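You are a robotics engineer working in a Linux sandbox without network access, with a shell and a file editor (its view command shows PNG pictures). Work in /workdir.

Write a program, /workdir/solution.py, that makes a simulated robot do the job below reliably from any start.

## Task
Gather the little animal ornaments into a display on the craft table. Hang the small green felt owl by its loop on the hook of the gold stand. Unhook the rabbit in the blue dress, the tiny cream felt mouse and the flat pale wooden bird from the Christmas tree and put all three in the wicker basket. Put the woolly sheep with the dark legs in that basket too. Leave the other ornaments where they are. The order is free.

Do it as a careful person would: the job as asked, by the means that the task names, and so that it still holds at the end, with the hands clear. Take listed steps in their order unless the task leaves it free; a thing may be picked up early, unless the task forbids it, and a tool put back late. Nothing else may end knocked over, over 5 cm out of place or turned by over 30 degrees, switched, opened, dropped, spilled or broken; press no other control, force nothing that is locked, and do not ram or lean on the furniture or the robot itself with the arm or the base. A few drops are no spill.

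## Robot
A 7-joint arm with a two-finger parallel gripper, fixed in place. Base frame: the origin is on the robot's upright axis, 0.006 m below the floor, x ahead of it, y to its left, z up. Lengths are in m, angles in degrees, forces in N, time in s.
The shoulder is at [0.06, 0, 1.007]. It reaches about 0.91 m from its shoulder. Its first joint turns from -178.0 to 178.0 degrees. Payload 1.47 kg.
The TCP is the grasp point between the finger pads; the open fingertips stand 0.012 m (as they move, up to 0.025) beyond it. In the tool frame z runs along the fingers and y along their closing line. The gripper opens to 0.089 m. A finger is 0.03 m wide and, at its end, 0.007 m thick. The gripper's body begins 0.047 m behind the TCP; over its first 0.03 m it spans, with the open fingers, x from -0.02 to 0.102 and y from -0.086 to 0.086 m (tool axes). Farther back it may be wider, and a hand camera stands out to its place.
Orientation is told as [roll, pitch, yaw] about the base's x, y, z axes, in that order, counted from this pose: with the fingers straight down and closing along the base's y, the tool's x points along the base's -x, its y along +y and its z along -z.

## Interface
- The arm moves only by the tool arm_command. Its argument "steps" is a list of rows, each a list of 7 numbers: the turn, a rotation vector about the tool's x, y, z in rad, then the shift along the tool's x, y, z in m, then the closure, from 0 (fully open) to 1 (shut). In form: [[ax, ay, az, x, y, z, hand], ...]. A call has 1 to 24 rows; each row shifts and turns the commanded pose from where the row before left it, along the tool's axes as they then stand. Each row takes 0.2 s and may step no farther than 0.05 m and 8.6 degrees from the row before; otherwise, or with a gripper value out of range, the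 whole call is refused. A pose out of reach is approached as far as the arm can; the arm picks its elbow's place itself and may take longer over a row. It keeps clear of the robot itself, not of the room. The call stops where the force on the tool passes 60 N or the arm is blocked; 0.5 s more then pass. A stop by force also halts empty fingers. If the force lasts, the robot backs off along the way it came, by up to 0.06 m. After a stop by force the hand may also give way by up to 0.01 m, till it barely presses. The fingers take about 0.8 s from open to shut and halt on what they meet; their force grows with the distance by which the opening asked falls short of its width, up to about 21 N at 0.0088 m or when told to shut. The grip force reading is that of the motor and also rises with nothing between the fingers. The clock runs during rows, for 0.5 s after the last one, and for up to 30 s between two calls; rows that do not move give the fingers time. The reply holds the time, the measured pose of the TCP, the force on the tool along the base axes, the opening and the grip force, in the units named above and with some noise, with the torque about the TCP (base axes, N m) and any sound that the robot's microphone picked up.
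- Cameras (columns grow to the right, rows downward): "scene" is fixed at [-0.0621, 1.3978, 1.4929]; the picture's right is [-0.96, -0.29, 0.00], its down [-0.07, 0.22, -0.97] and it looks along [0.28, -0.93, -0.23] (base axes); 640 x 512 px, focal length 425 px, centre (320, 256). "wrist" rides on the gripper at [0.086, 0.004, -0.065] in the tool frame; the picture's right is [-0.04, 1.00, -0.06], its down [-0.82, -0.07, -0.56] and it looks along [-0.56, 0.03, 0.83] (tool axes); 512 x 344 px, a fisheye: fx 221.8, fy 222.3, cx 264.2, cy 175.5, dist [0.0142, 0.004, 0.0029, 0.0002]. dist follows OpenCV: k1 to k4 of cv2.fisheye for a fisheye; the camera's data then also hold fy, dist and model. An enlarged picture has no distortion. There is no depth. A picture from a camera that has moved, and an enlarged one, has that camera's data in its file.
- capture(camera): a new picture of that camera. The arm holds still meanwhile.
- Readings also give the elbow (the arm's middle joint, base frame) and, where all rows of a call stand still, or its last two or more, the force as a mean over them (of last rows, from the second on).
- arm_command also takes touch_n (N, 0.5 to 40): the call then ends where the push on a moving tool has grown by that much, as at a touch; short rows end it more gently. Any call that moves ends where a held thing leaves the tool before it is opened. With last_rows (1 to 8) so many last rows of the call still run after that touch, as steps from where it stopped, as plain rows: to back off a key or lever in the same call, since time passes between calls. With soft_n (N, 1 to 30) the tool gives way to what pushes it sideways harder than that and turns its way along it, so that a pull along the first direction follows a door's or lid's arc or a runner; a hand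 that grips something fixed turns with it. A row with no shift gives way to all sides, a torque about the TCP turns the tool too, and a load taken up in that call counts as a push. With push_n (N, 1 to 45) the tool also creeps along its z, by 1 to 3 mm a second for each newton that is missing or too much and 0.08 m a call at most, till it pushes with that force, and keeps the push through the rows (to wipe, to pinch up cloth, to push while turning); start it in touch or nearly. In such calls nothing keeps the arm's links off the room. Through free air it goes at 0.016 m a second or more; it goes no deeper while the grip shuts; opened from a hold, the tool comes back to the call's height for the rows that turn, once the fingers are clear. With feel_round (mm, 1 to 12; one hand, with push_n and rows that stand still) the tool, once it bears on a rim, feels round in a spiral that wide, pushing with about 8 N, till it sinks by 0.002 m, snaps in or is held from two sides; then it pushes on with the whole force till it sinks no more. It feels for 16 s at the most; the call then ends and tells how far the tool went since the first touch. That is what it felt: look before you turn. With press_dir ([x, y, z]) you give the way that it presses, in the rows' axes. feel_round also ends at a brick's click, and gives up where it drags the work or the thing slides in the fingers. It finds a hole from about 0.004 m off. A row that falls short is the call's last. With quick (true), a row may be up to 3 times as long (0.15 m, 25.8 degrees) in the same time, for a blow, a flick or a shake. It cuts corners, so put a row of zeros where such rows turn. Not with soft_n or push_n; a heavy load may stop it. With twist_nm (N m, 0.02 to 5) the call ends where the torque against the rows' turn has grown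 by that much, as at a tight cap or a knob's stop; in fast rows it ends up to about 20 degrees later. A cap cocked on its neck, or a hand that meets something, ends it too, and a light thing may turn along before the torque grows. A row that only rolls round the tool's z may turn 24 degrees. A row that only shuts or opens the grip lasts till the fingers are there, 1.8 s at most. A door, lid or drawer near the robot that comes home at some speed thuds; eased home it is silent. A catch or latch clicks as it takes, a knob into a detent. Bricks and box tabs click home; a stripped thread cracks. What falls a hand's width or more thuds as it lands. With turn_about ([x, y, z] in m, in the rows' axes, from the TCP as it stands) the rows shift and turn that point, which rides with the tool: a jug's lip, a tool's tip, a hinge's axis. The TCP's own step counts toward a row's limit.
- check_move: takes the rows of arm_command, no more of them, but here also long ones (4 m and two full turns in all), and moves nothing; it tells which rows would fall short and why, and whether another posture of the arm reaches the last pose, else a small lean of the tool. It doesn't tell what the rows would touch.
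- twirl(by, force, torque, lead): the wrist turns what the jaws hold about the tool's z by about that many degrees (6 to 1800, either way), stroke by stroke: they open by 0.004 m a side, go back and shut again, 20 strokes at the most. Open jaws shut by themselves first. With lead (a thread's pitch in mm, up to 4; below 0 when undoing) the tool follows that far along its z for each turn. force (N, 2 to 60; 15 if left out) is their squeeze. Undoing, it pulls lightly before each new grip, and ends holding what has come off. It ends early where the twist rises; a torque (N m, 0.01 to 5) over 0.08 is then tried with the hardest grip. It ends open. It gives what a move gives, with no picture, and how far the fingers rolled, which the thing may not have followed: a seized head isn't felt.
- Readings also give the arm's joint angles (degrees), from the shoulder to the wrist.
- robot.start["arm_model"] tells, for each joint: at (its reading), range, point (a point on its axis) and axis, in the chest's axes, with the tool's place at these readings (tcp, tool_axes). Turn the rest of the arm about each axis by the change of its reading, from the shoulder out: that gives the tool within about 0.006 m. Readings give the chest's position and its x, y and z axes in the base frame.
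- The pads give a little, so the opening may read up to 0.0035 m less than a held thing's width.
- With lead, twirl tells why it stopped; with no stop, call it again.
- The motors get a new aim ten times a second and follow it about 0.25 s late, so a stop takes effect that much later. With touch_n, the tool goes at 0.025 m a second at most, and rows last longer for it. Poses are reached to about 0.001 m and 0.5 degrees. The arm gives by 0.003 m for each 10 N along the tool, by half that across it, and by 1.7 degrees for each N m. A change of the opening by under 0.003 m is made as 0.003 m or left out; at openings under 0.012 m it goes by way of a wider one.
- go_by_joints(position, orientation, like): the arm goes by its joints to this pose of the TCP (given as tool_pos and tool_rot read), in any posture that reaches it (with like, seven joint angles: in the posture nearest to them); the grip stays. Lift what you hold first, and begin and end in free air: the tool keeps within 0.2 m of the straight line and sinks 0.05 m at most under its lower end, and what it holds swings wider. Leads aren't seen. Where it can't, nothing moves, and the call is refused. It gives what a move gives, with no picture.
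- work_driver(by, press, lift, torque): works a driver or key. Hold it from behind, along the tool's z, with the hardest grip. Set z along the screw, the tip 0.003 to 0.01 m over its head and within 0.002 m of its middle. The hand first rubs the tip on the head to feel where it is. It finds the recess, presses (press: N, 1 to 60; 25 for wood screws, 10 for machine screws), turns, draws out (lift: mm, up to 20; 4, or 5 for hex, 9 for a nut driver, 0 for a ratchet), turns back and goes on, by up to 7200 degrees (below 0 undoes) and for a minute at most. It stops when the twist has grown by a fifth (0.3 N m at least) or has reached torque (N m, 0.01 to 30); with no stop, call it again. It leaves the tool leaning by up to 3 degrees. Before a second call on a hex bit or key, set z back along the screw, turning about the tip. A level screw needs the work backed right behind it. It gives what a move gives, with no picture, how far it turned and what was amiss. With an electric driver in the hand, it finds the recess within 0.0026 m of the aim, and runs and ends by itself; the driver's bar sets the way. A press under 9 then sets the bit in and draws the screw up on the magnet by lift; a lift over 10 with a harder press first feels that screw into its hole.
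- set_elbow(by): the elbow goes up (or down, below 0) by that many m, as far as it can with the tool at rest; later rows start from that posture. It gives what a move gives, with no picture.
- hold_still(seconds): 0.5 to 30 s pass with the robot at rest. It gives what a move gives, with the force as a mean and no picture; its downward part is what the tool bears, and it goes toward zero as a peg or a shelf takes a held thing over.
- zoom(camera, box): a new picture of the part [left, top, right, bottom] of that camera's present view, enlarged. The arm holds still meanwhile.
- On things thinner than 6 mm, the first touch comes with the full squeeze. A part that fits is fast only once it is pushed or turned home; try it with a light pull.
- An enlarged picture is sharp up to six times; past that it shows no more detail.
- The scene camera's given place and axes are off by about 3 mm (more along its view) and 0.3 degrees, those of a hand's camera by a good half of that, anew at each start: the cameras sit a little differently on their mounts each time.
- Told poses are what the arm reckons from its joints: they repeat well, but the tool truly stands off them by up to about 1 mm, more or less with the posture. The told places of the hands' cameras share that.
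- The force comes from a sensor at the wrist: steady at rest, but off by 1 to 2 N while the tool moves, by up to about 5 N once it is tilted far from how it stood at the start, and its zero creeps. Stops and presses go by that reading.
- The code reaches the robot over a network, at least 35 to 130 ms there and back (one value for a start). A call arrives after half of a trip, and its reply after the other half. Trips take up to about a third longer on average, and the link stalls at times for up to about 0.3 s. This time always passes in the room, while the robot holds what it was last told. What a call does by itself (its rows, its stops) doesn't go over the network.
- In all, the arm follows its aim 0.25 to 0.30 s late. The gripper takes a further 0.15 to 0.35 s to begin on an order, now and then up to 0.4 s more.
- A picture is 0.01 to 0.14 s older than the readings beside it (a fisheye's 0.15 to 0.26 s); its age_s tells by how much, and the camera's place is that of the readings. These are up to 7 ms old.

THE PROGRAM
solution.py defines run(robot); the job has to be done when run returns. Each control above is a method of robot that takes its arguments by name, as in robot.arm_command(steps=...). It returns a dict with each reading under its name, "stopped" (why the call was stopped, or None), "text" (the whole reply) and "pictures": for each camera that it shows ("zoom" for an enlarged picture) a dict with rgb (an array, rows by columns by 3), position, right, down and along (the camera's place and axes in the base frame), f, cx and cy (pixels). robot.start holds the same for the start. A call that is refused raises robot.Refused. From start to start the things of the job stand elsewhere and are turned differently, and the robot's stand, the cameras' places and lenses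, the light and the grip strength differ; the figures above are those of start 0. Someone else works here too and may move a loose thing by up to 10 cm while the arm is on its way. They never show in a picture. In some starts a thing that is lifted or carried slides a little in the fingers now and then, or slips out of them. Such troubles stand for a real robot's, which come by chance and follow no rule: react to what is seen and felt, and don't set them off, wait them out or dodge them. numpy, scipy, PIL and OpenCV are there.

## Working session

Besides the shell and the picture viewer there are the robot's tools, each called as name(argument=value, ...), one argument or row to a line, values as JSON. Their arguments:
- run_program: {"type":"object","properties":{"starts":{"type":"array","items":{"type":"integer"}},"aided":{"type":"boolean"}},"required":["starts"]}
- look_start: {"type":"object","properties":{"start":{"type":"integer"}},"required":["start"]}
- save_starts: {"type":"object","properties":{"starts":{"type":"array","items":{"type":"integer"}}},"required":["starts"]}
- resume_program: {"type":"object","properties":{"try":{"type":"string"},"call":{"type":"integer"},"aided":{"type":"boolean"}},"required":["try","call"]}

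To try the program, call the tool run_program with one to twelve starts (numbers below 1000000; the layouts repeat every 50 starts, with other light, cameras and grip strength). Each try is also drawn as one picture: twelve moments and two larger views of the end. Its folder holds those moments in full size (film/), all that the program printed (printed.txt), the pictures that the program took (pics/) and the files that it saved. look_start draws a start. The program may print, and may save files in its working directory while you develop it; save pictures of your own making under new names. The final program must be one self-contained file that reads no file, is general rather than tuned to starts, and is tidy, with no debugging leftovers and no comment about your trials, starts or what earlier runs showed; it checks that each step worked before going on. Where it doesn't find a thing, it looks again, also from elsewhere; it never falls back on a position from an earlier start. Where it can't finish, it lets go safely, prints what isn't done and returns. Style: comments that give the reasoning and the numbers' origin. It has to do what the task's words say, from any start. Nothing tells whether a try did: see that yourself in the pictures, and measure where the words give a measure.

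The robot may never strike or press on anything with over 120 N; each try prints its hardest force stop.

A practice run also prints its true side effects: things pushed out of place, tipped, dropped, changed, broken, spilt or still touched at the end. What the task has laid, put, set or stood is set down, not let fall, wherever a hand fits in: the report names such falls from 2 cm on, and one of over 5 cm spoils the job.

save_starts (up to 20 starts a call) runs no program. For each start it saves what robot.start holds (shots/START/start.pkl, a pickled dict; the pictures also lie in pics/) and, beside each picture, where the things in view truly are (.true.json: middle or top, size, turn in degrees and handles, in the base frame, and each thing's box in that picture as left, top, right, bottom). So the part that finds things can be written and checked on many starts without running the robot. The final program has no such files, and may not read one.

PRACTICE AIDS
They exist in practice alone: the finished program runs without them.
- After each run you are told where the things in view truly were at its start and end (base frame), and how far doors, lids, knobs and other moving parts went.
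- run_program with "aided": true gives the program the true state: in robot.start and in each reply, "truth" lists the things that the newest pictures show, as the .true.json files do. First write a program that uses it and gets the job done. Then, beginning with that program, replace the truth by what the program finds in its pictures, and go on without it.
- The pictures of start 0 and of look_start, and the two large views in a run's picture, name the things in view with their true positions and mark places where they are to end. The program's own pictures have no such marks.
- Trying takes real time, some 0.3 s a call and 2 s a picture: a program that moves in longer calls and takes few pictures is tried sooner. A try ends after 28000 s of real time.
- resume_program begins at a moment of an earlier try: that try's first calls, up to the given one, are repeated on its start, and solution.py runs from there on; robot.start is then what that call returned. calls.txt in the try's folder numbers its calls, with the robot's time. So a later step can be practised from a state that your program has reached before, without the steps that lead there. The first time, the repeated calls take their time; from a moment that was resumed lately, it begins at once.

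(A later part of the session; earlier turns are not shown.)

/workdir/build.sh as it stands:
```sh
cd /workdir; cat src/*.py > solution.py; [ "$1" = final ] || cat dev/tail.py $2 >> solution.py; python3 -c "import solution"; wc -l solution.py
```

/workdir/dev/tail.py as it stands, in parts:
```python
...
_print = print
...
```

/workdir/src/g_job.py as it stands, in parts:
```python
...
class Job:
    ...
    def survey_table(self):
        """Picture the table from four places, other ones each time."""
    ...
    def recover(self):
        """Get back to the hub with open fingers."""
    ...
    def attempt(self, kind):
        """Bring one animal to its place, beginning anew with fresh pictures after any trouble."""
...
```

```bash
cd /workdir; sed -n 520,1080p solution.py
```

```text
class Stand:
    """The gold stand, fitted near a guess at its foot."""

    def __init__(self, views, foot):
        def score(rows):
            return rod_score(views, rows[:, :3], rows[:, 3])

        steps = MM * np.arange(-16, 17, 4)
        rows = np.append(foot, 0) + grid(steps, steps, steps[3:-3], np.arange(0, 360, 5))
        best, self.score = climb(score, rows[np.argsort(-score(rows))[:8]], [3 * MM] * 3 + [3])
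        self.foot, self.yaw = best[:3], best[3]
        self.out = heading(self.yaw)
        self.tip, self.bend = self.foot + ROD[:2] @ turn(UP, self.yaw).T

    def offset_in(self, view):
        """Where an enlarged view shows the stand, against where it was measured; and how clearly.

        The whole outline is matched, ends and all: seen along its hook, the stand is one straight line.
        """
        width = view.pixels(ROD_THICKNESS, self.tip)
        corners = view.project(self.foot + ROD @ turn(UP, self.yaw).T)
        rod = cv2.polylines(np.zeros_like(view.gold), [np.int32(corners)], False, 1, round(width))
        gold = ramp(view.gold - np.median(view.gold), 0.1, 0.4)
        rod, gold = (blur(image, 0.2 * width) - blur(image, width) for image in (rod, gold))
        # The search goes three times as far as the fixed camera's usual error. The outline's top is never cut off.
        margin = round(4 * width)
        match = cv2.matchTemplate(np.pad(gold, ((margin, 0), (0, 0))), rod[:-margin, margin:-margin],
                                  cv2.TM_CCORR_NORMED)
        _, clarity, _, corner = cv2.minMaxLoc(match)
        return view.axes[:, :2] @ np.subtract(corner, margin) * ROD_THICKNESS / width, clarity


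# ----------------------------------------------------------------------------
# Seeing a loop, on the table or in the hand
# ----------------------------------------------------------------------------


class LoopView(View):
    """A picture in which to look for cord.

    With an earlier view from the same fixed camera, only what has changed since is kept.
    """

    def __init__(self, picture, before=None):
        super().__init__(picture)
        self.marks = (self.tones() - (before.tones() if before else 0)) * [1, 2, 2]

    def cord(self, points, directions):
        """Evidence (0..1) for a line that differs from both its sides in the same way."""
        aside = CORD * unit(np.cross(points - self.eye, directions) + 1e-9)
        middle, left, right = (self.sample(self.marks, points + k * aside) for k in (0, 1, -1))
        return np.tanh(np.sqrt(((middle - left) * (middle - right)).sum(-1).clip(0)) / 0.4)


class Loop(NamedTuple):
    knot: np.ndarray
    axes: np.ndarray
    seen: np.ndarray  # how much of the cord each view shows

    def moved(self, position, axes):
        """The loop in the base frame, if it was told in a frame with this pose."""
        return self._replace(knot=position + axes @ self.knot, axes=axes @ self.axes)

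    def relative(self, position, axes):
        """The reverse of `moved`."""
        return self.moved(-axes.T @ position, axes.T)

    def centred(self):
        """The loop (in the tool's frame) once the pads have squared its animal up between them."""
        knot, up = self.knot * [1, 0, 1], unit(self.axes[:, 2] * [1, 0, 1])
        return self._replace(knot=knot, axes=np.column_stack([Y, np.cross(up, Y), up]))


def fit_loop(views, knot, axes, reach, tilts=(0,), rolls=(0,)):
    """A loop near a guess: within a reach (mm, along its own axes), tilted in its plane or rolled."""
    points, directions = along_polyline(LOOP, 3 * MM)

    def pose(rows):
        R = axes @ turn(X, rows[:, 3]) @ turn(Y, rows[:, 4]) @ turn(UP, rows[:, 5])
        return knot + (LOOP_MIDDLE + rows[:, :3]) @ axes.T - R @ LOOP_MIDDLE, R

    def seen(rows):
        knots, R = pose(rows)
        cord = placed(points, knots, R), placed(directions, 0 * knots, R)
        return np.array([view.cord(*cord).mean(1) for view in views])

    def score(rows):
        # A slight pull to the guess settles what the pictures leave open. Lines beyond the reach
        # belong to the room.
        pull = 0.03 * np.linalg.norm(rows / [0.01, 0.01, 0.01, 30, 30, 90], axis=1)
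        return seen(rows).mean(0) - pull - (np.abs(rows[:, :3]) / MM > np.add(reach, 0.5)).any(1)

    rows = grid(*(MM * np.arange(-far, far + 0.1, 1.5) for far in reach), tilts, [0], rolls)
    best, _ = climb(score, rows[np.argsort(-score(rows))[:30]], [1.5 * MM] * 3 + [6] * 3, rounds=14)
    (knot_found,), (axes_found,) = pose(best[None])
    return Loop(knot_found, axes_found, seen(best[None])[:, 0])


def lying_loop(views, thing):
    """The loop of a lying animal, on edge, flat or anywhere between."""
    on_edge = np.column_stack([heading(thing.yaw + 90), UP, heading(thing.yaw)])
    return fit_loop(views, thing.origin, on_edge, (6, 9, 6), rolls=np.arange(-90, 90, 15))


# ----------------------------------------------------------------------------
# The arm
# ----------------------------------------------------------------------------

SHOULDER = np.array([0.06, 0, 1.007])
FINGERS_DOWN = np.diag([-1.0, 1, -1])  # the pose from which the robot counts roll, pitch and yaw
REACH = 0.63  # from shoulder to wrist; by the arm's model it is fully stretched at 0.649
ROLL = 150  # degrees to either side; the last joint ends at 175, and a drifting elbow uses up some
WIDEST = 0.089
THINNEST = 2 * MM  # the bird's plate reads over twice that, empty fingers 0
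TOUCH = 3.0  # N; the force reading is off by up to 2 N while the tool moves


class Trouble(Exception):
    """A step did not work; the text tells what was seen or felt."""


class Slipped(Trouble):
    """The thing that was carried is no longer between the pads."""


class FellShort(Trouble):
    """The arm did not get to a pose."""


def polar(degrees, radius, height):
    return level(SHOULDER) + radius * heading(degrees) + height * UP


def azimuth(point):
    return bearing(point - SHOULDER)


def radial(point):
    return np.linalg.norm(level(point - SHOULDER), axis=-1)


def aim(yaw, pitch):
    """Tool axes for fingers that point along a bearing, pitched down, with the camera on top."""
    return turn(UP, yaw) @ turn(Y, pitch) @ np.column_stack([UP, -Y, X])


def roll(position, axes):
    """How far the wrist is rolled from the middle of its range, where the fingers close across the arm's plane."""
    across = heading(azimuth(position) - 90) @ axes
    return np.degrees(np.arctan2(across[..., 0], across[..., 1]))


def fingertips(gap):
    """How far the fingertips stand beyond the TCP: they swing on 55 mm links."""
    return np.sqrt(0.055**2 - (gap / 2 - 0.009)**2) - 0.030


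def stretch(position, axes):
    """How far the wrist gets from the shoulder: it sits 0.247 m behind the TCP and 0.076 m off the tool's axis."""
    behind = position - 0.247 * axes[..., 2] - SHOULDER
    along = (behind * axes[..., 2]).sum(-1)
    return np.hypot(along, np.linalg.norm(np.cross(behind, axes[..., 2]), axis=-1) - 0.076)


def within_reach(position, axes, pivot=None):
    """The axes, with the fingers raised (outward, or about a pivot) as far as it takes to get there."""
    pivot = heading(azimuth(position) - 90) if pivot is None else pivot
    leaned = turn(pivot, np.arange(0, 50, 2)) @ axes
    return leaned[np.argmin(np.maximum(stretch(position, leaned), REACH))]


class Arm:
    """Checked moves and aimed pictures."""

    def __init__(self, robot):
        self.robot, self.closure = robot, 0.0
        self.carrying, self.hard_stops = False, 0
        self.way_out = []  # poses that lead back to free air, the nearest last
        self.lenses = {camera: self.picture(camera=camera) for camera in ("wrist", "scene")}
        self.note(robot.start)
        wrist = View(self.lenses["wrist"])
        self.camera = self.axes.T @ (wrist.eye - self.position)
        self.camera_axes = self.axes.T @ wrist.axes

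    def call(self, control, **arguments):
        try:
            return getattr(self.robot, control)(**arguments)
        except self.robot.Refused as refusal:
            raise Trouble(f"{control} was refused: {refusal}") from None

    def note(self, reply):
        """Take over a reply's readings; tell why the call stopped, if it did."""
        self.position = np.array(reply["tool_pos"])
        self.axes = Rotation.from_euler("xyz", reply["tool_rot"], degrees=True).as_matrix() @ FINGERS_DOWN
        self.gap, self.joints = reply["finger_gap"], np.array(reply["joint angles"])
        self.force = np.array(reply["ft_force"])
        if self.carrying and self.gap < THINNEST:
            self.carrying = False
            raise Slipped("it slipped from the fingers")
        return reply["stopped"] or ""

    def follow(self, path, axes, step, touch):
        """Go along path(0..1) while turning to the axes. False if a touch ended the move."""
        spin = Rotation.from_matrix(self.axes.T @ axes).as_rotvec()
        longest = max(distance(path(t), path(t + 0.05)) for t in np.arange(0, 0.99, 0.05)) / 0.05
        count = int(np.ceil(max(longest / step, angle_between(self.axes, axes) / 8, 1)))
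        rows = []
        for i in range(count):
            now = self.axes @ Rotation.from_rotvec(spin * i / count).as_matrix()
            shift = now.T @ (path((i + 1) / count) - path(i / count))
            rows.append([*(spin / count).tolist(), *shift.tolist(), self.closure])
        options = {"touch_n": touch} if touch else {}
        for first in range(0, count, 24):
            stopped = self.note(self.call("arm_command", steps=rows[first:first + 24], **options))
            if "as much as was asked" in stopped:
                return False
            if "left the tool" in stopped:
                # Once the fingers have followed up, their gap tells whether it is gone or has only slid.
                self.wait(1)
                done = min(np.linspace(0, 1, 101), key=lambda t: distance(path(t), self.position))
                miss = self.position - path(done)
                return self.follow(lambda t: path(done + t * (1 - done)) + (1 - t) * miss, axes, step, touch)
            if stopped:
                self.hard_stops += 1
                raise Trouble(stopped)
        # A pose out of reach does not count as a stop. A twig's pull alone holds the arm back by less.
        if distance(self.position, path(1)) > 0.015 or angle_between(self.axes, axes) > 5:
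            raise FellShort("the arm fell short of a pose")
        return True

    def move(self, position, axes=None, step=0.04, touch=None):
        """Go in a straight line."""
        start = self.position
        return self.follow(lambda t: start + t * (position - start), self.axes if axes is None else axes,
                           step, touch)

    def feel(self, position, axes=None):
        """Go slowly in a straight line; False if the tool touched something on the way."""
        return self.move(position, axes, step=5 * MM, touch=TOUCH)

    def stroke(self, shift):
        """Go slowly sideways, with the fingertips kept lightly on what they touch."""
        row = [0, 0, 0, *(self.axes.T @ shift / 24).tolist(), self.closure]
        self.note(self.call("arm_command", steps=[row] * 24, push_n=TOUCH))

    def swing(self, position, axes, step=0.04, touch=None):
        """Go on an arc about the shoulder, which keeps the wrist away from the robot's body."""
        start, end = (np.array([azimuth(p), radial(p), p[2]]) for p in (self.position, position))
        rolled = roll(position, axes) - roll(self.position, self.axes)
        if abs(rolled) > 100:
            # Go in halves: the shortest turn might lead through the end of the wrist's range.
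            half = (end - start) / 2
            halfway = polar(*(start + half)), turn(UP, half[0]) @ self.axes @ turn(UP, rolled / 2)
            return self.swing(*halfway, step, touch) and self.swing(position, axes, step, touch)
        return self.follow(lambda t: polar(*(start + t * (end - start))), within_reach(position, axes), step, touch)

    def mark_way_out(self):
        self.way_out.append((self.position, self.axes))

    def back_out(self, keep=0):
        """Go back through the marked poses, all but the first few."""
        while len(self.way_out) > keep:
            self.move(*self.way_out.pop(), step=0.012)

    def grip(self, gap):
        self.carrying = False
        self.closure = float(np.clip(1 - gap / WIDEST, 0, 1))
        self.note(self.call("arm_command", steps=[[0] * 6 + [self.closure]] * 3))

    def take(self):
        """Shut the fingers fully: plush keeps giving, and would work loose from any fixed opening."""
        self.grip(0)
        self.wait(0.5)
        if self.gap < THINNEST:
            raise Trouble("the fingers shut on nothing")
        self.carrying = True

    def let_go(self, gap):
        """Open in stages, so that the squeezed felt does not spring away."""
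        for stage in np.linspace(self.gap, gap, 4)[1:]:
            self.grip(stage)

    def wait(self, seconds):
        self.note(self.call("hold_still", seconds=seconds))

    def raise_elbow(self):
        self.note(self.call("set_elbow", by=0.1))

    def untwist(self, position, axes):
        """Take a pose with the rolling joints near their middles; long moves let them wind up."""
        angles = Rotation.from_matrix(axes @ FINGERS_DOWN).as_euler("xyz", degrees=True)
        self.note(self.call("go_by_joints", position=position.tolist(), orientation=angles.tolist(),
                            like=[azimuth(position), -5, 0, 85, 0, 100, 0]))

    def place_camera(self, eye, axes, step=0.04, touch=None):
        return self.swing(eye - axes @ self.camera, axes, step, touch)

    def picture(self, box=None, camera="wrist"):
        if box is None:
            return self.call("capture", camera=camera)["pictures"][camera]
        return self.call("zoom", camera=camera, box=[int(edge) for edge in box])["pictures"]["zoom"]

    def close_up(self, point, radius, camera="wrist"):
        """An enlarged picture of what lies within a radius of a point."""
        lens = View(self.lenses[camera])
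        if camera == "wrist":
            lens.eye, lens.axes = self.position + self.axes @ self.camera, self.axes @ self.camera_axes
        half = min(lens.pixels(radius, point), 110)  # wider boxes come out with too little detail
        middle = np.clip(lens.project(point), half, lens.size - half)
        return self.picture([*(middle - half), *(middle + half)], camera)


# ----------------------------------------------------------------------------
# Room for the hand
# ----------------------------------------------------------------------------

BASKET_FLOOR, BASKET_RIM = 8 * MM, 0.10  # over the table
BASE_HALVES, RIM_HALVES = np.array([[0.112, 0.075], [0.137, 0.1]])  # its outer half length and half width
CLEARANCE = 8 * MM  # about twice the error of the basket's measured place


class Animal(NamedTuple):
    """All in mm, as measured on the things."""
    grip: float  # how far from the knot the pads take it
    width: float  # between the pads, unsqueezed
    span: float  # at its widest, as it lies on the table
    area: float  # what it hides of the basket's floor from above, in square mm
    balls: list  # its shape, as (place along its length from the knot, radius), from feet to loop


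ANIMALS = {
    "sheep": Animal(20, 50, 50, 1250, [(-42, 15), (-20, 22), (15, 15)]),
    "mouse": Animal(25, 18, 25, 450, [(-25, 10), (-5, 7), (17, 15)]),
    "bird": Animal(14, 10, 60, 500, [(-19, 22), (17, 16)]),
    "rabbit": Animal(31, 30, 30, 2500, [(-118, 10), (-88, 21), (-63, 17), (-33, 12), (-13, 9), (17, 16)]),
    "owl": Animal(26, 30, 30, 1100, [(-28, 22), (17, 16)]),
}


def hand_outline(gap):
    """Corners of the fingers, knuckles, body and camera in the tool's frame."""
    knuckles = 0.055 + 0.35 * gap
    return np.vstack([grid([-0.015, 0.015], [-gap / 2 - 0.008, gap / 2 + 0.008], [fingertips(gap)]),
                      grid([-0.02, 0.02], [-knuckles, 0, knuckles], [-0.03, -0.055, -0.077]),
                      grid([-0.04, 0.04], [-0.06, 0, 0.06], [-0.07]),
                      grid([0.05, 0.075, 0.102], [-0.035, 0.035], [-0.047, -0.077])])


def hand_depth(axes, gap):
    """How far the hand reaches down under the TCP."""
    return -(axes[..., 2, :] @ hand_outline(gap).T).min(-1)


def outside_box(points, halves, corner=0.025):
    """The level distance from a box with rounded corners; negative inside it."""
    beyond = np.abs(points[..., :2]) - halves + corner
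    return np.linalg.norm(beyond.clip(0), axis=-1) + beyond.max(-1).clip(None, 0) - corner


def room_in_basket(points):
    """How far points (in the basket's frame) are from its sloping wall, taken a few percent small."""
    halves = [0.095, 0.060] + np.clip(points[..., 2:] / BASKET_RIM, 0, 1) * [0.022, 0.020]
    return np.maximum(-outside_box(points, halves), points[..., 2] - BASKET_RIM)


def room_around_basket(points):
    """The same from outside. The wall is at its widest 15 mm under the top of the plaited rim."""
    halves = BASE_HALVES + ramp(points[..., 2:], 0, BASKET_RIM - 0.015) * (RIM_HALVES - BASE_HALVES)
    return np.maximum(outside_box(points, halves), points[..., 2] - BASKET_RIM)


def basket_frame(basket, table):
    return level(basket.middle) + table * UP, turn(UP, basket.yaw)


def beside_basket(point, basket):
    """How far a point lies outside the basket's rim, and the way that leads away from the wall."""
    points = (point + MM * np.eye(4, 3, -1) - basket.middle) @ turn(UP, basket.yaw)
    gaps = outside_box(points, RIM_HALVES, corner=0.06)
    return gaps[0], (gaps[1:] - gaps[0]) / MM


def way_up(place, hand, basket):
    """The steepest way up from the table that leads the hand and an animal in it past the basket's leaning wall."""
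    ways = UP + np.outer(np.arange(0, 0.41, 0.1), beside_basket(place, basket)[1])
    points = np.vstack([hand, place + 0.035 * heading(np.arange(0.0, 360, 45))])
    swept = points + ways[:, None, None] * np.arange(0.02, BASKET_RIM, 0.01)[:, None, None]
    origin, R = basket_frame(basket, place[2])
    return ways[np.argmax(np.minimum(room_around_basket((swept - origin) @ R).min((1, 2)), CLEARANCE))]


class Grip(NamedTuple):
    position: np.ndarray  # of the TCP, with the fingertips on the table
    axes: np.ndarray
    room: float  # what basket, stand and reach leave it; negative if it does not fit
    way_up: np.ndarray  # to free air, for each metre of rise


def table_grip(place, yaws, gap, basket, foot):
    """A grip at a place on the table, as near as it can be to straight down and to one of {yaw: its cost}."""
    rows = grid(list(yaws), np.arange(-45, 46, 15), np.arange(-40, 41, 10), np.arange(-14, 15, 7))
    axes = aim(rows[:, 0] + rows[:, 1], 90 + rows[:, 2]) @ turn(X, rows[:, 3])
    places = place + hand_depth(axes, gap)[:, None] * UP
    hand = placed(hand_outline(gap), places, axes)
    origin, R = basket_frame(basket, place[2])
    wrists = level(places - 0.25 * axes[..., 2] - foot.middle)
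    room = np.min([room_around_basket((hand - origin) @ R).min(1),
                   np.linalg.norm(level(hand - foot.middle), axis=-1).min(1) - 0.055,  # the stand's foot
                   np.linalg.norm(wrists, axis=-1) - 0.14,  # its hook
                   wrists @ heading(azimuth(foot.middle) + 90) + 0.11,  # the twigs beyond the table's end
                   REACH + 0.012 - stretch(places + 0.05 * UP, axes)], 0)
    rolled = np.abs(roll(place, axes))
    cost = ([yaws[wanted] for wanted in rows[:, 0]] + np.abs(rows[:, 1:]) @ [0.2, 0.1, 0.3]
            + np.where(rolled < ROLL, 0.01 * rolled, np.inf))
    best = np.argmax((np.minimum(room, CLEARANCE) + 10 * np.minimum(room, 0)) / MM - cost)
    return Grip(places[best], axes[best], room[best], way_up(place, hand[best], basket))


def free_spots(basket, table, taken, balls, gap):
    """Three unlike tool poses that lay a thing on the basket's floor, clear of the wall and of what is taken."""
    rows = grid(np.arange(-0.07, 0.071, 0.01), np.arange(-0.04, 0.041, 0.01), [0, 90, 180, 270], [0, 12, 24])
    rolled = np.abs(wrap(basket.yaw + rows[:, 2] - azimuth(basket.middle)))
    axes = aim(rows[:, 2], 90 - rows[:, 3])
    places = level(rows[:, :3]) + (BASKET_FLOOR + hand_depth(axes, gap))[:, None] * UP
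    offsets, radii = balls.T
    middles = placed(np.outer(offsets, X) + [0, 0, 0.008], places, axes)
    origin, R = basket_frame(basket, table)
    room = np.min([room_in_basket(placed(hand_outline(gap), places, axes)).min(1),
                   (room_in_basket(middles) - radii).min(1) + 4 * MM,
                   REACH + 0.012 - stretch(origin + places @ R.T + BASKET_RIM * UP, R @ axes)], 0)
    covered = np.linalg.norm(middles[:, :, None, :2] - taken[:, :2], axis=-1) < radii[:, None] + 8 * MM
    # Room for the hand comes first. Small things go outward, to leave the middle to the long rabbit.
    merit = (np.minimum(room, 0.012) / MM - 0.15 * covered.any(1).sum(1) - 0.005 * rows[:, 3]**2
             + np.abs(middles[:, :-1, :2].mean(1)) @ [40, 30] - np.where(rolled < ROLL, 0.004 * rolled, np.inf))
    chosen = best_apart(np.hstack([places, middles[:, 0]]), merit, 0.04, 3)
    return [(origin + R @ places[i], R @ axes[i]) for i in chosen]


def taken_floor(view, basket, table):
    """The points of the basket's floor (in its frame) where something brighter and greyer than wicker lies."""
    points = grid(np.arange(-0.11, 0.111, 5 * MM), np.arange(-0.07, 0.071, 5 * MM), [BASKET_FLOOR + 0.01])
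    origin, R = basket_frame(basket, table)
    pale = view.sample(view.tones(1.5) @ [1, -1, -2], origin + points @ R.T)
    return points[pale > np.median(pale) + 0.45]  # the weave varies by half as much


def bareness(views, place):
    """The share of bare wood within 6 cm of a place on the table, the nearer parts counting more."""
    offsets = grid(*[np.arange(-0.06, 0.061, 5 * MM)] * 2, [0])
    bare = np.max([view.sample(view.wood, place + offsets) for view in views], 0)
    return np.average(bare, weights=ramp(np.linalg.norm(offsets, axis=1), 0.06, 0))


def bare_spot(view, table, foot):
    """The place with the most bare wood around it, within easy reach and two hand's widths from the stand."""
    places = table_places(table, 0.01)
    bare = view.sample(blur(view.wood, 2), places) > 0.8
    spots = places[bare & (radial(places) < 0.68) & (np.linalg.norm(places - foot.middle, axis=1) > 0.2)]
    if not len(spots):
        raise Trouble("no bare spot was seen on the table")
    return spots[np.argmax(KDTree(places[~bare]).query(spots)[0])]


# ----------------------------------------------------------------------------
# Hanging the owl
# ----------------------------------------------------------------------------


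class Hook:
    """The work at the stand's hook, watched by both cameras. Held loops are told in the tool's frame."""

    def __init__(self, arm, stand):
        self.arm, self.stand = arm, stand
        self.seat = stand.bend - 0.012 * stand.out  # on the level part, behind the upturned tip
        # The hand's camera sees the loop edge on. The fixed one sees its face, but sits less true
        # on its mount, so it is aligned on the stand first.
        self.backdrop = TableView(self.scene_picture())
        self.offset, self.clarity = stand.offset_in(self.backdrop)

    def scene_picture(self):
        return self.arm.close_up(self.stand.tip, 0.08, "scene")

    def views(self, middle):
        """Pictures of a place near the hook; the fixed camera's only if the tree does not hide the stand."""
        wrist = LoopView(self.arm.close_up(middle, 0.045))
        if self.clarity < 0.5:
            return [wrist]
        scene = LoopView(self.scene_picture(), self.backdrop)
        scene.eye -= self.offset
        return [wrist, scene]

    def measured(self, loop):
        """The held loop as it sits now: the felt may have slid or turned between the pads."""
        arm = self.arm
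        guess = loop.centred().moved(arm.position, arm.axes)
        fit = fit_loop(self.views(guess.knot + guess.axes @ LOOP_MIDDLE), guess.knot, guess.axes, (3, 15, 15),
                       tilts=np.arange(-36, 37, 12))
        if fit.seen.max() < 0.4:
            raise Trouble("the loop was not seen in the hand")
        return fit.relative(arm.position, arm.axes)

    def holding(self, loop, point):
        """The tool pose that squares the loop to the hook, with its middle at a point."""
        # With the fingers any more level, the wrist would hang as low as the basket's rim.
        out, rows = azimuth(self.stand.tip), grid(np.arange(-35, 36), np.arange(8, 25))
        R = aim(out + rows[:, 0], rows[:, 1])
        square = np.abs(R @ loop.axes[:, 0] @ self.stand.out) + R @ loop.axes[:, 2] @ UP
        R = R[np.argmax(square + 0.3 * R[:, :, 2] @ heading(out))]
        return point - R @ (loop.knot + loop.axes @ LOOP_MIDDLE), R

    def approach(self, loop, table):
        """Turn the owl upright and bring its loop in front of the hook's tip."""
        arm, out = self.arm, azimuth(self.stand.tip)
        place, axes = self.holding(loop, self.stand.tip + 0.025 * self.stand.out)
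        # The wrist bends over from down to level only while it stays in the arm's plane.
        arm.swing(polar(out, radial(place) - 0.2, table + 0.16), aim(out, 80))
        arm.raise_elbow()
        arm.mark_way_out()
        arm.swing(polar(out, radial(place) - 0.15, place[2]), aim(out, 8))
        arm.mark_way_out()
        arm.move(place - 0.08 * axes[:, 2], axes)
        arm.mark_way_out()
        if not arm.feel(place):
            raise Trouble("the hand met something on its way to the hook")

    def thread(self, loop):
        """Lead the loop over the tip and along the rod; give it as it is seen there."""
        arm, stand = self.arm, self.stand
        course = stand.tip + 0.02 * stand.out, stand.tip + 4 * MM * stand.out, stand.bend + 2 * MM * UP, self.seat
        for _ in range(3):
            loop = self.measured(loop)
            for point in course:
                arm.mark_way_out()
                if not arm.feel(*self.holding(loop, point)):
                    break
            else:
                loop = self.measured(loop)
                shift, clarity = stand.offset_in(TableView(arm.close_up(stand.bend, 0.045)))
                if clarity < 0.4 or np.linalg.norm(shift) > 0.01:
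                    raise Trouble("the hook is no longer where it was seen")
                now = loop.moved(arm.position, arm.axes)
                miss = now.axes.T @ (self.seat - now.knot) - LOOP_MIDDLE
                if np.linalg.norm(miss[1:]) < 0.01:  # the play that the rod has in the loop
                    return now
            arm.back_out(keep=3)  # to the front of the tip
        raise Trouble("the loop did not go over the hook")

    def release(self, threaded):
        """Lower the loop's top onto the rod, let go, and see that it hangs."""
        arm = self.arm
        # The loop's sides close in on the rod 26 mm over the knot.
        arm.feel(arm.position + self.seat - threaded.knot - 26 * MM * threaded.axes[:, 2])
        del arm.way_out[2:]  # the empty hand leaves straight back, not along the rod
        arm.let_go(0.055)
        arm.move(arm.position - 0.1 * arm.axes[:, 2], step=0.012)
        hanging = fit_loop(self.views(self.seat - 0.012 * UP), self.seat - 0.03 * UP, turn(UP, self.stand.yaw),
                           (15, 4.5, 4.5), rolls=np.arange(-60, 61, 15))
        if hanging.seen.mean() < 0.35:
            raise Trouble("it was not seen on the hook after letting go")
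```

```bash
cd /workdir; sed -n 1080,1572p solution.py
```

```text
            raise Trouble("it was not seen on the hook after letting go")


# ----------------------------------------------------------------------------
# The job
# ----------------------------------------------------------------------------

# The least scores at which a thing counts as found in a close look.
LYING_LIKENESS = {"sheep": 0.47, "owl": 0.53, "mouse": 0.52, "bird": 0.55, "rabbit": 0.68, "basket": 0.45,
                  "foot": 0.57}
HANGING_LIKENESS = {"mouse": 0.45, "bird": 0.74, "rabbit": 0.5}


class Job:
    def __init__(self, robot):
        self.arm = Arm(robot)
        self.at_tree = False
        self.table = None  # its height
        self.table_end = 15.0  # the bearing of its right end; until it is seen, where to look for it
        self.table_views, self.tree_views = [], []
        self.table_surveys = self.tree_surveys = 0
        self.basket = self.foot = None
        self.tree = None  # the middle of what was pictured of it
        self.lying = {"sheep", "owl"}  # the animals that are neither on the tree nor in their places
        self.hemmed_in = set()  # those of them beside which a finger has met something
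        self.taken = np.zeros((0, 3))  # the parts of the basket's floor that animals cover

    # Getting about

    def unwind(self):
        """Leave the start pose, rolling the wrist toward the middle of its range."""
        arm = self.arm
        way = -np.sign(arm.joints[6])
        arm.move(arm.position + 0.3 * (self.hub() - arm.position), arm.axes @ turn(UP, 20 * way))
        arm.move(self.hub(), arm.axes @ turn(UP, 90 * way))

    def hub(self):
        """Free air over the table's near edge, higher than the stand."""
        return polar(self.table_end + 25, 0.42, 1.22)

    def pass_gate(self):
        """Beside the tree there is room to turn the hand between level and down."""
        self.arm.swing(polar(self.table_end, 0.36, 1.5), aim(self.table_end, 10))

    def face_tree(self, degrees):
        """With the arm folded, the fingers stay a hand's length short of the twigs."""
        self.at_tree = True
        self.arm.swing(polar(degrees, 0.31, 1.51), aim(degrees, 0))

    def to_table(self):
        arm = self.arm
        arm.back_out()
        if self.at_tree:
            self.face_tree(azimuth(arm.position))
            self.pass_gate()
            self.at_tree = False
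        pose = self.hub(), aim(azimuth(self.hub()), 90)
        with suppress(FellShort):  # with a joint at its end, the rest of the way goes by the joints
            arm.swing(*pose)
        arm.untwist(*pose)

    def to_tree(self, degrees):
        if not self.at_tree:
            self.to_table()
            self.pass_gate()
        self.face_tree(degrees)

    # Finding things on the table

    def get_bearings(self):
        """Find the gold stand, which marks the table's end toward the tree."""
        self.unwind()
        for aside in (0, 30, -30):
            self.to_table()
            self.arm.swing(self.hub(), aim(azimuth(self.hub()) + aside, 60))
            # A table's usual height is near enough for a bearing.
            foot = lying_candidates([TableView(self.arm.picture())], "foot", 0.75)[0]
            if foot.likeness > LYING_LIKENESS["foot"]:
                self.table_end = azimuth(foot.middle) - 8
                return
        raise Trouble("the table with the stand was not seen")

    def survey_table(self):
        """Picture the table from four places, other ones each time."""
        arm = self.arm
        self.to_table()
        start = self.table_end + (0, 20, 8)[self.table_surveys % 3]
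        self.table_surveys += 1
        views = []
        for degrees, radius, height in ((40, 0.47, 1.25), (30, 0.35, 1.15), (15, 0.47, 1.25), (5, 0.35, 1.15)):
            arm.swing(polar(start + degrees, radius, height), aim(start + degrees, 60))
            views.append(TableView(arm.picture()))
        self.table_views, self.table = views, self.table or table_height(views)
        self.basket, self.foot = (lying_candidates(views, kind, self.table)[0] for kind in ("basket", "foot"))

    def find(self, name, look):
        """The result of a close look; if there is none, that of another after a new survey."""
        for again in (not self.table_views, True):
            if again:
                self.survey_table()
            found = look()
            if found is not None:
                return found
        raise Trouble(f"the {name} was not seen on the table")

    def look_at_animal(self, kind):
        """An animal on the table and its loop, each of its likeliest places seen from two sides."""
        for guess in lying_candidates(self.table_views, kind, self.table)[:3]:
            gap, away = beside_basket(guess.middle, self.basket)
            if gap < -0.03:
                continue
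            over, pictures = guess.middle + 0.11 * ramp(gap, 0.07, 0) * away, []  # to see past the rim
            # The hand stays nearer to the robot than the stand is, unless it passes well beside it.
            out = azimuth(over)
            limit = 0.72 if out > azimuth(self.foot.middle) + 18 else radial(self.foot.middle) - 0.15
            over = polar(out, min(radial(over), limit), self.table + 0.24)
            for aside in (0.07, -0.04):
                self.arm.place_camera(over + aside * heading(out + 90), aim(out, 72))
                pictures.append(self.arm.close_up(guess.middle, 0.12))
            found = self.recognise(kind, pictures, guess.middle)
            if found:
                return found
        return None

    def recognise(self, kind, pictures, near):
        """The animal and its loop, if close pictures show something more like it than like any other."""
        views = [TableView(picture) for picture in pictures]
        for _, middle, _, _ in lying_candidates(views, kind, self.table, near):
            if not all(view.frames(middle, 0.035) for view in views):
                continue  # the picture's edge may cut an animal's size off a larger thing
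            fits = {other: fit_lying(views, other, middle) for other in self.lying | {kind}}
            margins = {other: fit[0].likeness - LYING_LIKENESS[other] for other, fit in fits.items()}
            # Glints on the stand's foot look a little like a pale animal.
            least = 0.08 if distance(middle, self.foot.middle) < 0.055 else 0
            if margins[kind] >= max(least, *margins.values()) and beside_basket(middle, self.basket)[0] > -0.03:
                # A body looks much the same from either end; its loop tells which is the head.
                ways = [(fit, lying_loop([LoopView(picture) for picture in pictures], fit)) for fit in fits[kind]]
                return max(ways, key=lambda way: way[0].likeness + way[1].seen.mean())
        return None

    def look_at_basket(self):
        """Measure the basket anew, and tell which parts of its floor are taken."""
        place = self.basket.middle
        for _ in range(3):
            # From straight above, the outline is the rim. The hand leans aside, out of the way.
            self.arm.place_camera(polar(azimuth(place), radial(place) + 0.03, self.table + 0.34),
                                  aim(azimuth(place), 75) @ turn(X, 30))
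            view = TableView(self.arm.picture())
            basket = lying_candidates([view], "basket", self.table, place)[0]
            if basket.likeness < 0.25:
                break
            if distance(level(basket.middle), level(place)) < 0.03 and basket.likeness > LYING_LIKENESS["basket"]:
                # Its two ends look alike; keep calling the same one its front.
                self.basket = basket._replace(yaw=self.basket.yaw + wrap(basket.yaw - self.basket.yaw, 180))
                return taken_floor(view, self.basket, self.table)
            place = basket.middle
        return None

    def basket_stayed(self):
        """A last glance from low over the basket. One end may be out of view, which costs up to 25 mm."""
        now = lying_candidates([TableView(self.arm.picture())], "basket", self.table, self.basket.middle)[0]
        return distance(level(now.middle), level(self.basket.middle)) < 0.03

    def look_at_stand(self):
        foot = level(self.foot.middle) + self.table * UP
        views, out, top = [], azimuth(foot), foot + ROD[1, 2] * UP
        for aside, up in ((-0.04, 0.17), (0.05, 0.22), (0.14, 0.17)):
            self.arm.place_camera(top - 0.2 * heading(out) + aside * heading(out + 90) + up * UP,
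                                  aim(out - 100 * aside, 40))
            views.append(TableView(self.arm.close_up(top, 0.13)))
        stand = Stand(views, foot)
        return stand if stand.score > 0.7 else None

    # Taking and laying down

    def set_fingertips(self, thing, sides, behind, height):
        """Put the shut fingertips down a little behind an animal's middle, on what is about so high there.

        Of the given sides, counted from its head, they face the one with the barest wood. Give that direction.
        """
        arm, place = self.arm, level(thing.middle) + self.table * UP
        options = []
        for yaw in np.add(thing.yaw, sides):
            start, end = place - behind * heading(yaw), place + 0.065 * heading(yaw)
            grip = table_grip(start, {yaw: 0, yaw + 180: 0, yaw + 90: 10, yaw - 90: 10}, 0, self.basket, self.foot)
            merit = bareness(self.table_views, start) + bareness(self.table_views, end) + 30 * min(grip.room, 0)
            options.append((merit, yaw, grip))
        _, yaw, grip = max(options)
        if grip.room < -2 * CLEARANCE:
            raise Trouble("there is no room for the hand beside it")
        touching = grip.position + height * UP
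        arm.grip(0)
        arm.swing(touching + 0.12 * grip.way_up, grip.axes)
        arm.mark_way_out()
        arm.feel(touching - 0.015 * grip.way_up, grip.axes)
        if arm.position[2] > touching[2] + 0.015:
            raise Trouble("the hand met something on its way down")
        return heading(yaw)

    def roll_over(self, owl):
        """Roll the owl off its side, onto its back or belly, under the fingertips."""
        self.arm.stroke(0.035 * self.set_fingertips(owl, [-90, 90], 6 * MM, 2 * PATTERNS["owl"].height))
        self.arm.move(self.arm.position + 0.02 * UP, step=3 * MM)
        self.arm.back_out()

    def shove(self, thing, length):
        """Push an animal about 4 cm over the table, from any side but that of its loop."""
        arm, behind = self.arm, length / 2 + 0.02
        way = self.set_fingertips(thing, np.arange(-120, 121, 30), behind, 0)
        arm.move(arm.position + 2 * MM * UP)
        arm.mark_way_out()
        arm.feel(arm.position + (behind + 0.01) * way)
        arm.back_out()

    def ready_to_take(self, kind, opening):
        """Find an animal, and shift it until it lies fit to be taken. Give it, its loop and the grip."""
        for _ in range(7):
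            self.arm.closure = 0.0
            thing, loop = self.find(kind, lambda: self.look_at_animal(kind))
            along = heading(thing.yaw)
            place = thing.middle + along * (along @ (thing.origin - thing.middle) - ANIMALS[kind].grip * MM)
            place[2] -= PATTERNS[kind].height
            # The owl's loop should be on the camera's side, which is up when it is hung.
            yaws = {thing.yaw: 0, thing.yaw + 180: 25 if kind == "owl" else 0}
            grip = table_grip(place, yaws, opening, self.basket, self.foot)
            if grip.room < 0 or kind in self.hemmed_in:
                self.hemmed_in.discard(kind)
                self.shove(thing, PATTERNS[kind].length)
            elif kind == "owl" and abs(loop.axes[2, 0]) > 0.5:
                # Only a loop that stands on edge ends up open to the hook, which comes from the side.
                self.roll_over(thing)
            else:
                return thing, loop, grip
        raise Trouble("it could not be brought to lie fit to be taken")

    def pick_up(self, kind):
        """Lift an animal off the table; give its loop in the tool's frame."""
        arm, opening = self.arm, ANIMALS[kind].span * MM + 0.028
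        thing, loop, (down, axes, _, back) = self.ready_to_take(kind, opening)
        arm.closure = 1 - opening / WIDEST
        arm.swing(down + 0.12 * back, axes)
        if beside_basket(thing.middle, self.basket)[0] > 0.05:
            last_look = fit_lying([TableView(arm.close_up(thing.middle, 0.1))], kind, thing.middle)[0]
            if distance(last_look.middle, thing.middle) > 0.01 or last_look.likeness < 0.6 * thing.likeness:
                raise Trouble("it no longer lies where it was seen")
        arm.mark_way_out()
        clear = arm.feel(down + 0.05 * back, axes)
        arm.mark_way_out()
        if not clear or arm.feel(down - 0.015 * back) or arm.position[2] > down[2] + 0.012:
            self.hemmed_in.add(kind)
            raise Trouble("the fingers did not meet the table where it was seen")
        self.table = arm.position[2] - hand_depth(axes, opening)
        # The fingertips come forward as they shut.
        arm.move(level(arm.position) + (self.table + hand_depth(axes, 0.025) + 1.5 * MM) * UP)
        loop = loop.relative(arm.position, arm.axes)
        arm.take()
        arm.back_out()
        return loop

    def lay_in_basket(self, kind, way_round):
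        """Lower the hand onto a free part of the basket's floor, and open it there."""
        arm, animal = self.arm, ANIMALS[kind]
        balls = MM * (np.array(animal.balls) + [animal.grip, 0]) * [way_round, 1]
        opening = max(animal.width * MM, arm.gap) + 0.011
        for choice in range(3):
            place, axes = free_spots(self.basket, self.table, self.taken, balls, opening)[choice]
            arm.swing(place + 0.15 * UP, axes)
            arm.mark_way_out()
            # Someone may have moved the basket meanwhile; the later choices follow a fresh measurement.
            if (choice > 0 or self.basket_stayed()) and arm.feel(place + BASKET_RIM * UP, axes):
                arm.mark_way_out()
                arm.feel(place - 6 * MM * UP)
            # It may come to rest on the other animals; a touch any higher is the wall or the rim.
            if arm.position[2] < place[2] + 0.04:
                break
            arm.back_out()
            self.find("basket", self.look_at_basket)
        else:
            raise Trouble("the hand could not get down into the basket")
        arm.move(arm.position + 3 * MM * UP)  # fingers that bear on the floor would drag the basket along
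        arm.let_go(opening)
        if kind == "bird":
            # Left on edge it would stand 6 cm tall, in the way of what comes next. A finger lays it over.
            inward = arm.axes[:, 1] * np.copysign(1, level(self.basket.middle - place) @ arm.axes[:, 1])
            arm.move(arm.position + 0.032 * UP, step=0.012)
            arm.feel(arm.position + 0.03 * inward + 0.008 * UP)
        arm.back_out()
        arm.grip(0)
        if arm.gap > THINNEST:
            raise Trouble("it clings to the fingers")
        arm.closure = 0.0

    def check_basket(self, kind, felt):
        """Make sure that an animal has arrived; `felt` tells whether the pads held it all the way down."""
        now = self.find("basket", self.look_at_basket)
        new = [point for point in now if not (np.linalg.norm(self.taken - point, axis=1) < 8 * MM).any()]
        share = len(new) * 5**2 / ANIMALS[kind].area  # the points lie 5 mm apart
        if not felt and share < 0.6:
            raise Trouble("it was not seen in the basket")
        if share < 0.25:
            # It may be hidden among the others. If the hand has dragged it out again, it lies on the table.
            self.survey_table()
            if self.look_at_animal(kind):
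                raise Trouble("it lies beside the basket")
            print(f"The {kind}: it was let go in the basket, but cannot be told from the others there.")
        self.taken = now

    def set_down(self):
        """Open the hand on a bare part of the table, for whatever may still be in it."""
        arm = self.arm
        arm.swing(self.hub(), aim(azimuth(self.hub()), 60))
        place = bare_spot(TableView(arm.picture()), self.table, self.foot)
        grip = table_grip(place, {azimuth(place) + 90: 0, azimuth(place) - 90: 0}, 0.06, self.basket, self.foot)
        arm.swing(place + 0.17 * UP, grip.axes)
        arm.mark_way_out()
        arm.feel(place)
        arm.let_go(0.06)
        self.to_table()

    # The tree

    def survey_tree(self):
        """Picture the tree's near side from four places, other ones each time."""
        arm, degrees = self.arm, self.table_end - 55
        for _ in range(3):
            self.to_tree(degrees)
            seen = foliage_bearing(View(arm.picture()))
            degrees = degrees - 20 if seen is None else seen
        up = (0, -0.04, 0.03)[self.tree_surveys % 3]
        self.tree_surveys += 1
        views = []
        # The hand turns as it moves, so that all four pictures frame the same part of the tree.
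        for aside, height, pitch in ((0.0, 1.52, 3), (-0.06, 1.48, 0), (-0.12, 1.53, 5), (-0.17, 1.49, 0)):
            arm.swing(polar(degrees, 0.29, height + up) + aside * heading(degrees + 90),
                      aim(degrees - 150 * aside - 8, pitch))
            views.append(TreeView(arm.picture([140, 0, 390, 250])))
        self.tree_views, self.tree = views, polar(degrees - 5, 0.56, 1.52)

    def look_at_hanging(self, guess):
        """An ornament on the tree, seen closely from three sides."""
        arm, out, views = self.arm, azimuth(guess.knot), []
        half = -0.45 * outline_samples(guess.kind)[0][:, 1].min()  # about half its length
        self.to_tree(out)
        for aside, up in ((0.04, 0.0), (-0.03, 0.06), (-0.1, 0.0)):
            eye = guess.knot - 0.18 * heading(out) + aside * heading(out + 90) + up * UP
            arm.mark_way_out()
            # A wrong guess may lie deep in the tree, with twigs in the way.
            if not arm.place_camera(eye, aim(out - 120 * aside, 0), step=8 * MM, touch=TOUCH):
                arm.back_out()
                return None
            views.append(TreeView(arm.close_up(guess.knot + (0.005 - half) * UP, 0.045 + half)))
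        arm.way_out.clear()
        thing = Hanging(views, guess.kind, guess.knot, 8 * MM)
        return thing if thing.body > HANGING_LIKENESS[thing.kind] and thing.loop > 0.25 else None

    def find_hanging(self, kind):
        """Look closely at an ornament's likeliest places on the tree; if that fails, again after a new survey."""
        for again in (not self.tree_views, True):
            if again:
                self.survey_tree()
            for guess in hanging_candidates(self.tree_views, kind, self.tree):
                thing = guess.body > 0.8 * HANGING_LIKENESS[kind] and self.look_at_hanging(guess)
                if thing:
                    return thing
        return None

    def unhook(self, thing):
        """Take an ornament by its body and draw its loop off over the twig's end."""
        arm, animal, out = self.arm, ANIMALS[thing.kind], azimuth(thing.knot)
        inward = out + wrap(thing.loop_yaw - out, 180)
        # Along the twig the way is clear of other twigs; the wrist follows that as far as it can.
        yaw = np.clip(inward, out - 40, out + 40)
        if thing.kind == "bird":
            yaw += 0.4 * wrap(thing.plate_yaw + 90 - yaw, 180)  # it turns on its twig for the rest
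        place = thing.knot - animal.grip * MM * UP - 8 * MM * heading(yaw)
        # Lifted so far, the loop has the twig at its widest part.
        lift = 13 * MM * UP
        axes = within_reach(place + lift, aim(yaw, 0), pivot=heading(yaw - 90))
        # At least a centimetre to spare on each side, and no more, for the sake of the twigs around.
        opening = 0.045 if thing.kind == "mouse" else 0.055
        arm.closure = 1 - opening / WIDEST
        arm.move(place - 0.09 * heading(yaw), axes)
        arm.mark_way_out()
        arm.wait(0.5)
        at_rest = arm.force
        if not arm.feel(place) and distance(arm.position, place) > 5 * MM:
            raise Trouble("the hand met a twig")
        try:
            arm.take()
            arm.move(place + lift, step=4 * MM)
            if not self.draw(place + lift, -heading(inward), at_rest):
                arm.feel(place + lift)
                raise Trouble("its loop did not come off the twig")
        except Trouble:
            arm.let_go(opening)
            raise
        arm.way_out.clear()

    def draw(self, start, along, at_rest):
        """Follow a twig outward in short steps, steering away from any rub. False if the way stays barred."""
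        arm, goal = self.arm, start
        for _ in range(35):
            push = arm.force - at_rest
            aside = push - (push @ along) * along
            if np.linalg.norm(aside) > 1.2:  # N, four times the noise at rest
                goal, along = goal + 2.5 * MM * unit(aside), unit(along + 0.08 * unit(aside))
            if np.linalg.norm(push) < TOUCH:
                goal = goal + 6 * MM * along
            arm.move(goal, step=4 * MM)
            # The twigs end within 6 cm of the loops.
            if distance(goal, start) > 0.085 and distance(arm.force, at_rest) < 2:
                return True
        return False

    # The whole

    def put_in_basket(self, kind):
        """Bring an animal to the basket from wherever it is now."""
        thing = None if kind in self.lying else self.find_hanging(kind)
        if thing:
            self.unhook(thing)
            self.lying.add(kind)
        if self.at_tree:
            self.to_table()
        way_round, felt = 1, True
        try:
            self.find("basket", self.look_at_basket)
            if not thing:
                way_round = np.sign(self.pick_up(kind).axes[0, 2])
            self.lay_in_basket(kind, way_round)
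        except Slipped as slip:
            # What has left the pads may still hang in the fingers' links, so they open in the basket.
            print(f"The {kind}: {slip}.")
            self.arm.back_out()
            self.lay_in_basket(kind, way_round)
            felt = False
        self.check_basket(kind, felt)

    def hang_owl(self):
        """Pick the owl up, thread its loop over the hook, and let it hang."""
        hook = Hook(self.arm, self.find("stand", self.look_at_stand))
        loop = self.pick_up("owl")
        # Gripped more than about 25 degrees askew, or head down, its loop could not be squared to the hook.
        if abs(loop.axes[1, 2]) > 0.4 or (aim(0, 16) @ loop.axes)[2, 2] < 0.8:
            raise Trouble("it has to be taken anew where there is more room")
        hook.approach(loop.centred(), self.table)
        hook.release(hook.thread(loop))

    def recover(self):
        """Get back to the hub with open fingers."""
        for _ in range(3):
            try:
                self.to_table()
                if self.arm.closure == 1:
                    self.set_down()
                return
            except Trouble as trouble:
                print(f"On the way back: {trouble}.")
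        raise Trouble("the arm could not get back over the table")

    def attempt(self, kind):
        """Bring one animal to its place, beginning anew with fresh pictures after any trouble."""
        for _ in range(5):
            try:
                if kind == "owl":
                    self.hang_owl()
                else:
                    self.put_in_basket(kind)
                self.lying.discard(kind)
                return True
            except Trouble as trouble:
                print(f"The {kind}: {trouble}.")
            self.recover()
            self.table_views, self.tree_views = [], []
            if self.arm.hard_stops > 2:
                raise Trouble("the arm keeps meeting things that were not seen")
        return False


def run(robot):
    undone = list(ANIMALS)
    try:
        job = Job(robot)
        job.get_bearings()
        job.survey_table()
        # The owl comes last, so that nothing shakes the stand once it hangs.
        for kind in ANIMALS:
            if job.attempt(kind):
                undone.remove(kind)
        job.recover()
    except Trouble as trouble:
        print(f"Stopped: {trouble}.")
    print(f"Not done: the {', the '.join(undone)}." if undone else "All five animals are in their places.")
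```

```bash
cd /workdir; cat > dev/x11.py <<'EOF'

def _run(robot):
    job = Job(robot); job.table_end = 37.2; job.survey_table()
    job.hemmed_in.add("owl")
    _print(job.attempt("owl")); job.recover()
EOF
cat dev/tail.py | head -80; sh build.sh dev dev/x11.py
```

```text
# ---- development only ----
import sys as _sys, pickle as _pickle, traceback as _tb
np.set_printoptions(precision=3, suppress=True, linewidth=200)
_T = {}
_NAMES = dict(owl='felt owl ornament', sheep='felt sheep ornament', basket='wicker basket', foot='ornament display stand', mouse='felt mouse ornament', rabbit='felt rabbit ornament', bird='wooden bird ornament')
class _Spy:
    def __init__(s, robot):
        s.r = robot; s.start = robot.start; s.Refused = robot.Refused; s.n = 0; s.see(robot.start)
    def see(s, r):
        t = r.get('truth')
        if r.get('tool_pos') is not None: s.last = r
        for x in (t['things'] if isinstance(t, dict) else t or []): _T[x['name']] = x
    def __getattr__(s, name):
        def call(**kw):
            s.n += 1
            st = [f for f in _tb.extract_stack() if f.name not in ('call', 'wait', 'back_out', 'let_go', 'follow', 'move', 'feel', 'swing', 'grip', 'picture', 'close_up', 'place_camera', '<lambda>', '<dictcomp>', '<listcomp>')][-1]
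            r = getattr(s.r, name)(**kw); s.see(r)
            if name in ('capture', 'zoom'):
                pic = r['pictures']['zoom' if name == 'zoom' else kw['camera']]
                _pickle.dump(dict(pic=pic, truth=_T, p=s.last['tool_pos'], rot=s.last['tool_rot'], gap=s.last['finger_gap']), open(f"{s.n:03d}_{st.name}_{kw['camera'][0]}.pkl", 'wb'))
            else:
                extra = [l for l in r['text'].split('\n') if l.split(':')[0] not in ('t', 'tool_pos', 'tool_rot', 'ft_force', 'ft_torque', 'finger_gap', 'grip_force', 'joint angles', 'elbow', 'chest position', 'chest axes', 'mean force', "joints allow a turn about the tool's z of")]
                _log(s.n, f'{st.name}:{st.lineno}', 't%.0f' % r['t'], np.array(r['tool_pos']), np.array(r['joint angles']).round().astype(int), np.array(r['ft_force']).round(1), r['finger_gap'], r['grip_force'], *[e.replace('the force on the tool changed by as much as was asked', 'TOUCH') for e in extra])
            return r
        return call
def _log(*a): _print(*a, file=_LOG)
_print = print
def print(*a):
    _log('PRINT', *a)
    if len(a) == 1: _print(str(a[0])[:150])
def _watch(cls):
    init = cls.__init__
    def wrapped(self, *a, **k):
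        init(self, *a, **k)
        if not any(f.name.endswith('_candidates') for f in _tb.extract_stack()): _show(self)
    cls.__init__ = wrapped
def _show(f, tag=''): _log('   FIT', type(f).__name__, tag, *[f'{k}={round(float(v), 2) if isinstance(v, (float, np.floating)) else v}' for k, v in (f._asdict() if hasattr(f, '_asdict') else vars(f)).items() if np.size(v) <= 3 and not isinstance(v, list)])
for _n in ('Hanging', 'Stand'):
    if _n in globals(): _watch(globals()[_n])
def _cands(fn):
    def wrapped_candidates(*a, **k):
        c = fn(*a, **k)
        for f in c[:2]: _show(f, f'{a[1] if isinstance(a[1], str) else "far"}/{len(a[0])}')
        return c
    return wrapped_candidates
lying_candidates = _cands(lying_candidates); hanging_candidates = _cands(hanging_candidates)
def _fits(fn):
    def wrapped(*a, **k):
        c = fn(*a, **k)
        if not any(f.name.endswith('_candidates') for f in _tb.extract_stack()):
            _show(*((c[0], f'fit:{a[1]}/{len(a[0])}') if isinstance(c, list) else (c, _tb.extract_stack()[-2].name)))
        return c
    return wrapped
fit_lying = _fits(fit_lying); fit_loop = _fits(fit_loop)
_run = run
def run(robot):
    global _LOG
    _LOG = open('log.txt', 'w', buffering=1)
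    try: _run(_Spy(robot))
    except Exception: _log(_tb.format_exc()); _print(_tb.format_exc()[-300:])
1639 solution.py
```

resume_program(
  try="041_start372",
  call=51,
)

```text
start 372: the program ran to its end; ended at 262 s after 109 calls; force stops 0; side effects: none; picture: runs/048_start372/film.png
truly, at the start (base frame, m): felt owl ornament middle [0.4, 0.323, 0.776], turned 48.0 degrees; display stand hook top [0.503, 0.506, 1.065], turned -149.0 degrees; wicker basket middle [0.176, 0.493, 0.813], turned 30.0 degrees; felt rabbit ornament middle [0.606, -0.273, 1.593], turned -44.0 degrees; felt mouse ornament middle [0.581, -0.195, 1.521], turned -44.0 degrees; felt sheep ornament middle [0.338, 0.218, 0.776], turned 50.0 degrees; large lace bow middle [0.457, -0.316, 1.13], turned -44.0 degrees; teal paper honeycomb ball middle [0.707, 0.009, 1.306], turned -44.0 degrees; large ribbon bow middle [0.481, -0.395, 1.242], turned -44.0 degrees; pink paper honeycomb drop middle [0.518, -0.387, 1.067], turned -44.0 degrees
truly, at the end (base frame, m): felt owl ornament middle [0.497, 0.517, 1.026], turned 151.0 degrees; display stand hook top [0.503, 0.506, 1.065], turned -149.0 degrees; wicker basket middle [0.176, 0.494, 0.813], turned 30.0 degrees; felt rabbit ornament middle [0.606, -0.273, 1.593], turned -44.0 degrees; felt mouse ornament middle [0.581, -0.195, 1.521], turned -44.0 degrees; felt sheep ornament middle [0.352, 0.308, 0.776], turned 48.0 degrees
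truly, parts that move: green fold-out ornament cover turns from 0 (shut) to 355 (open) degrees: -0 at the start, -0 to -0 on the way, -0 at the end
The owl: the fingers did not meet the table where it was seen.
True
```

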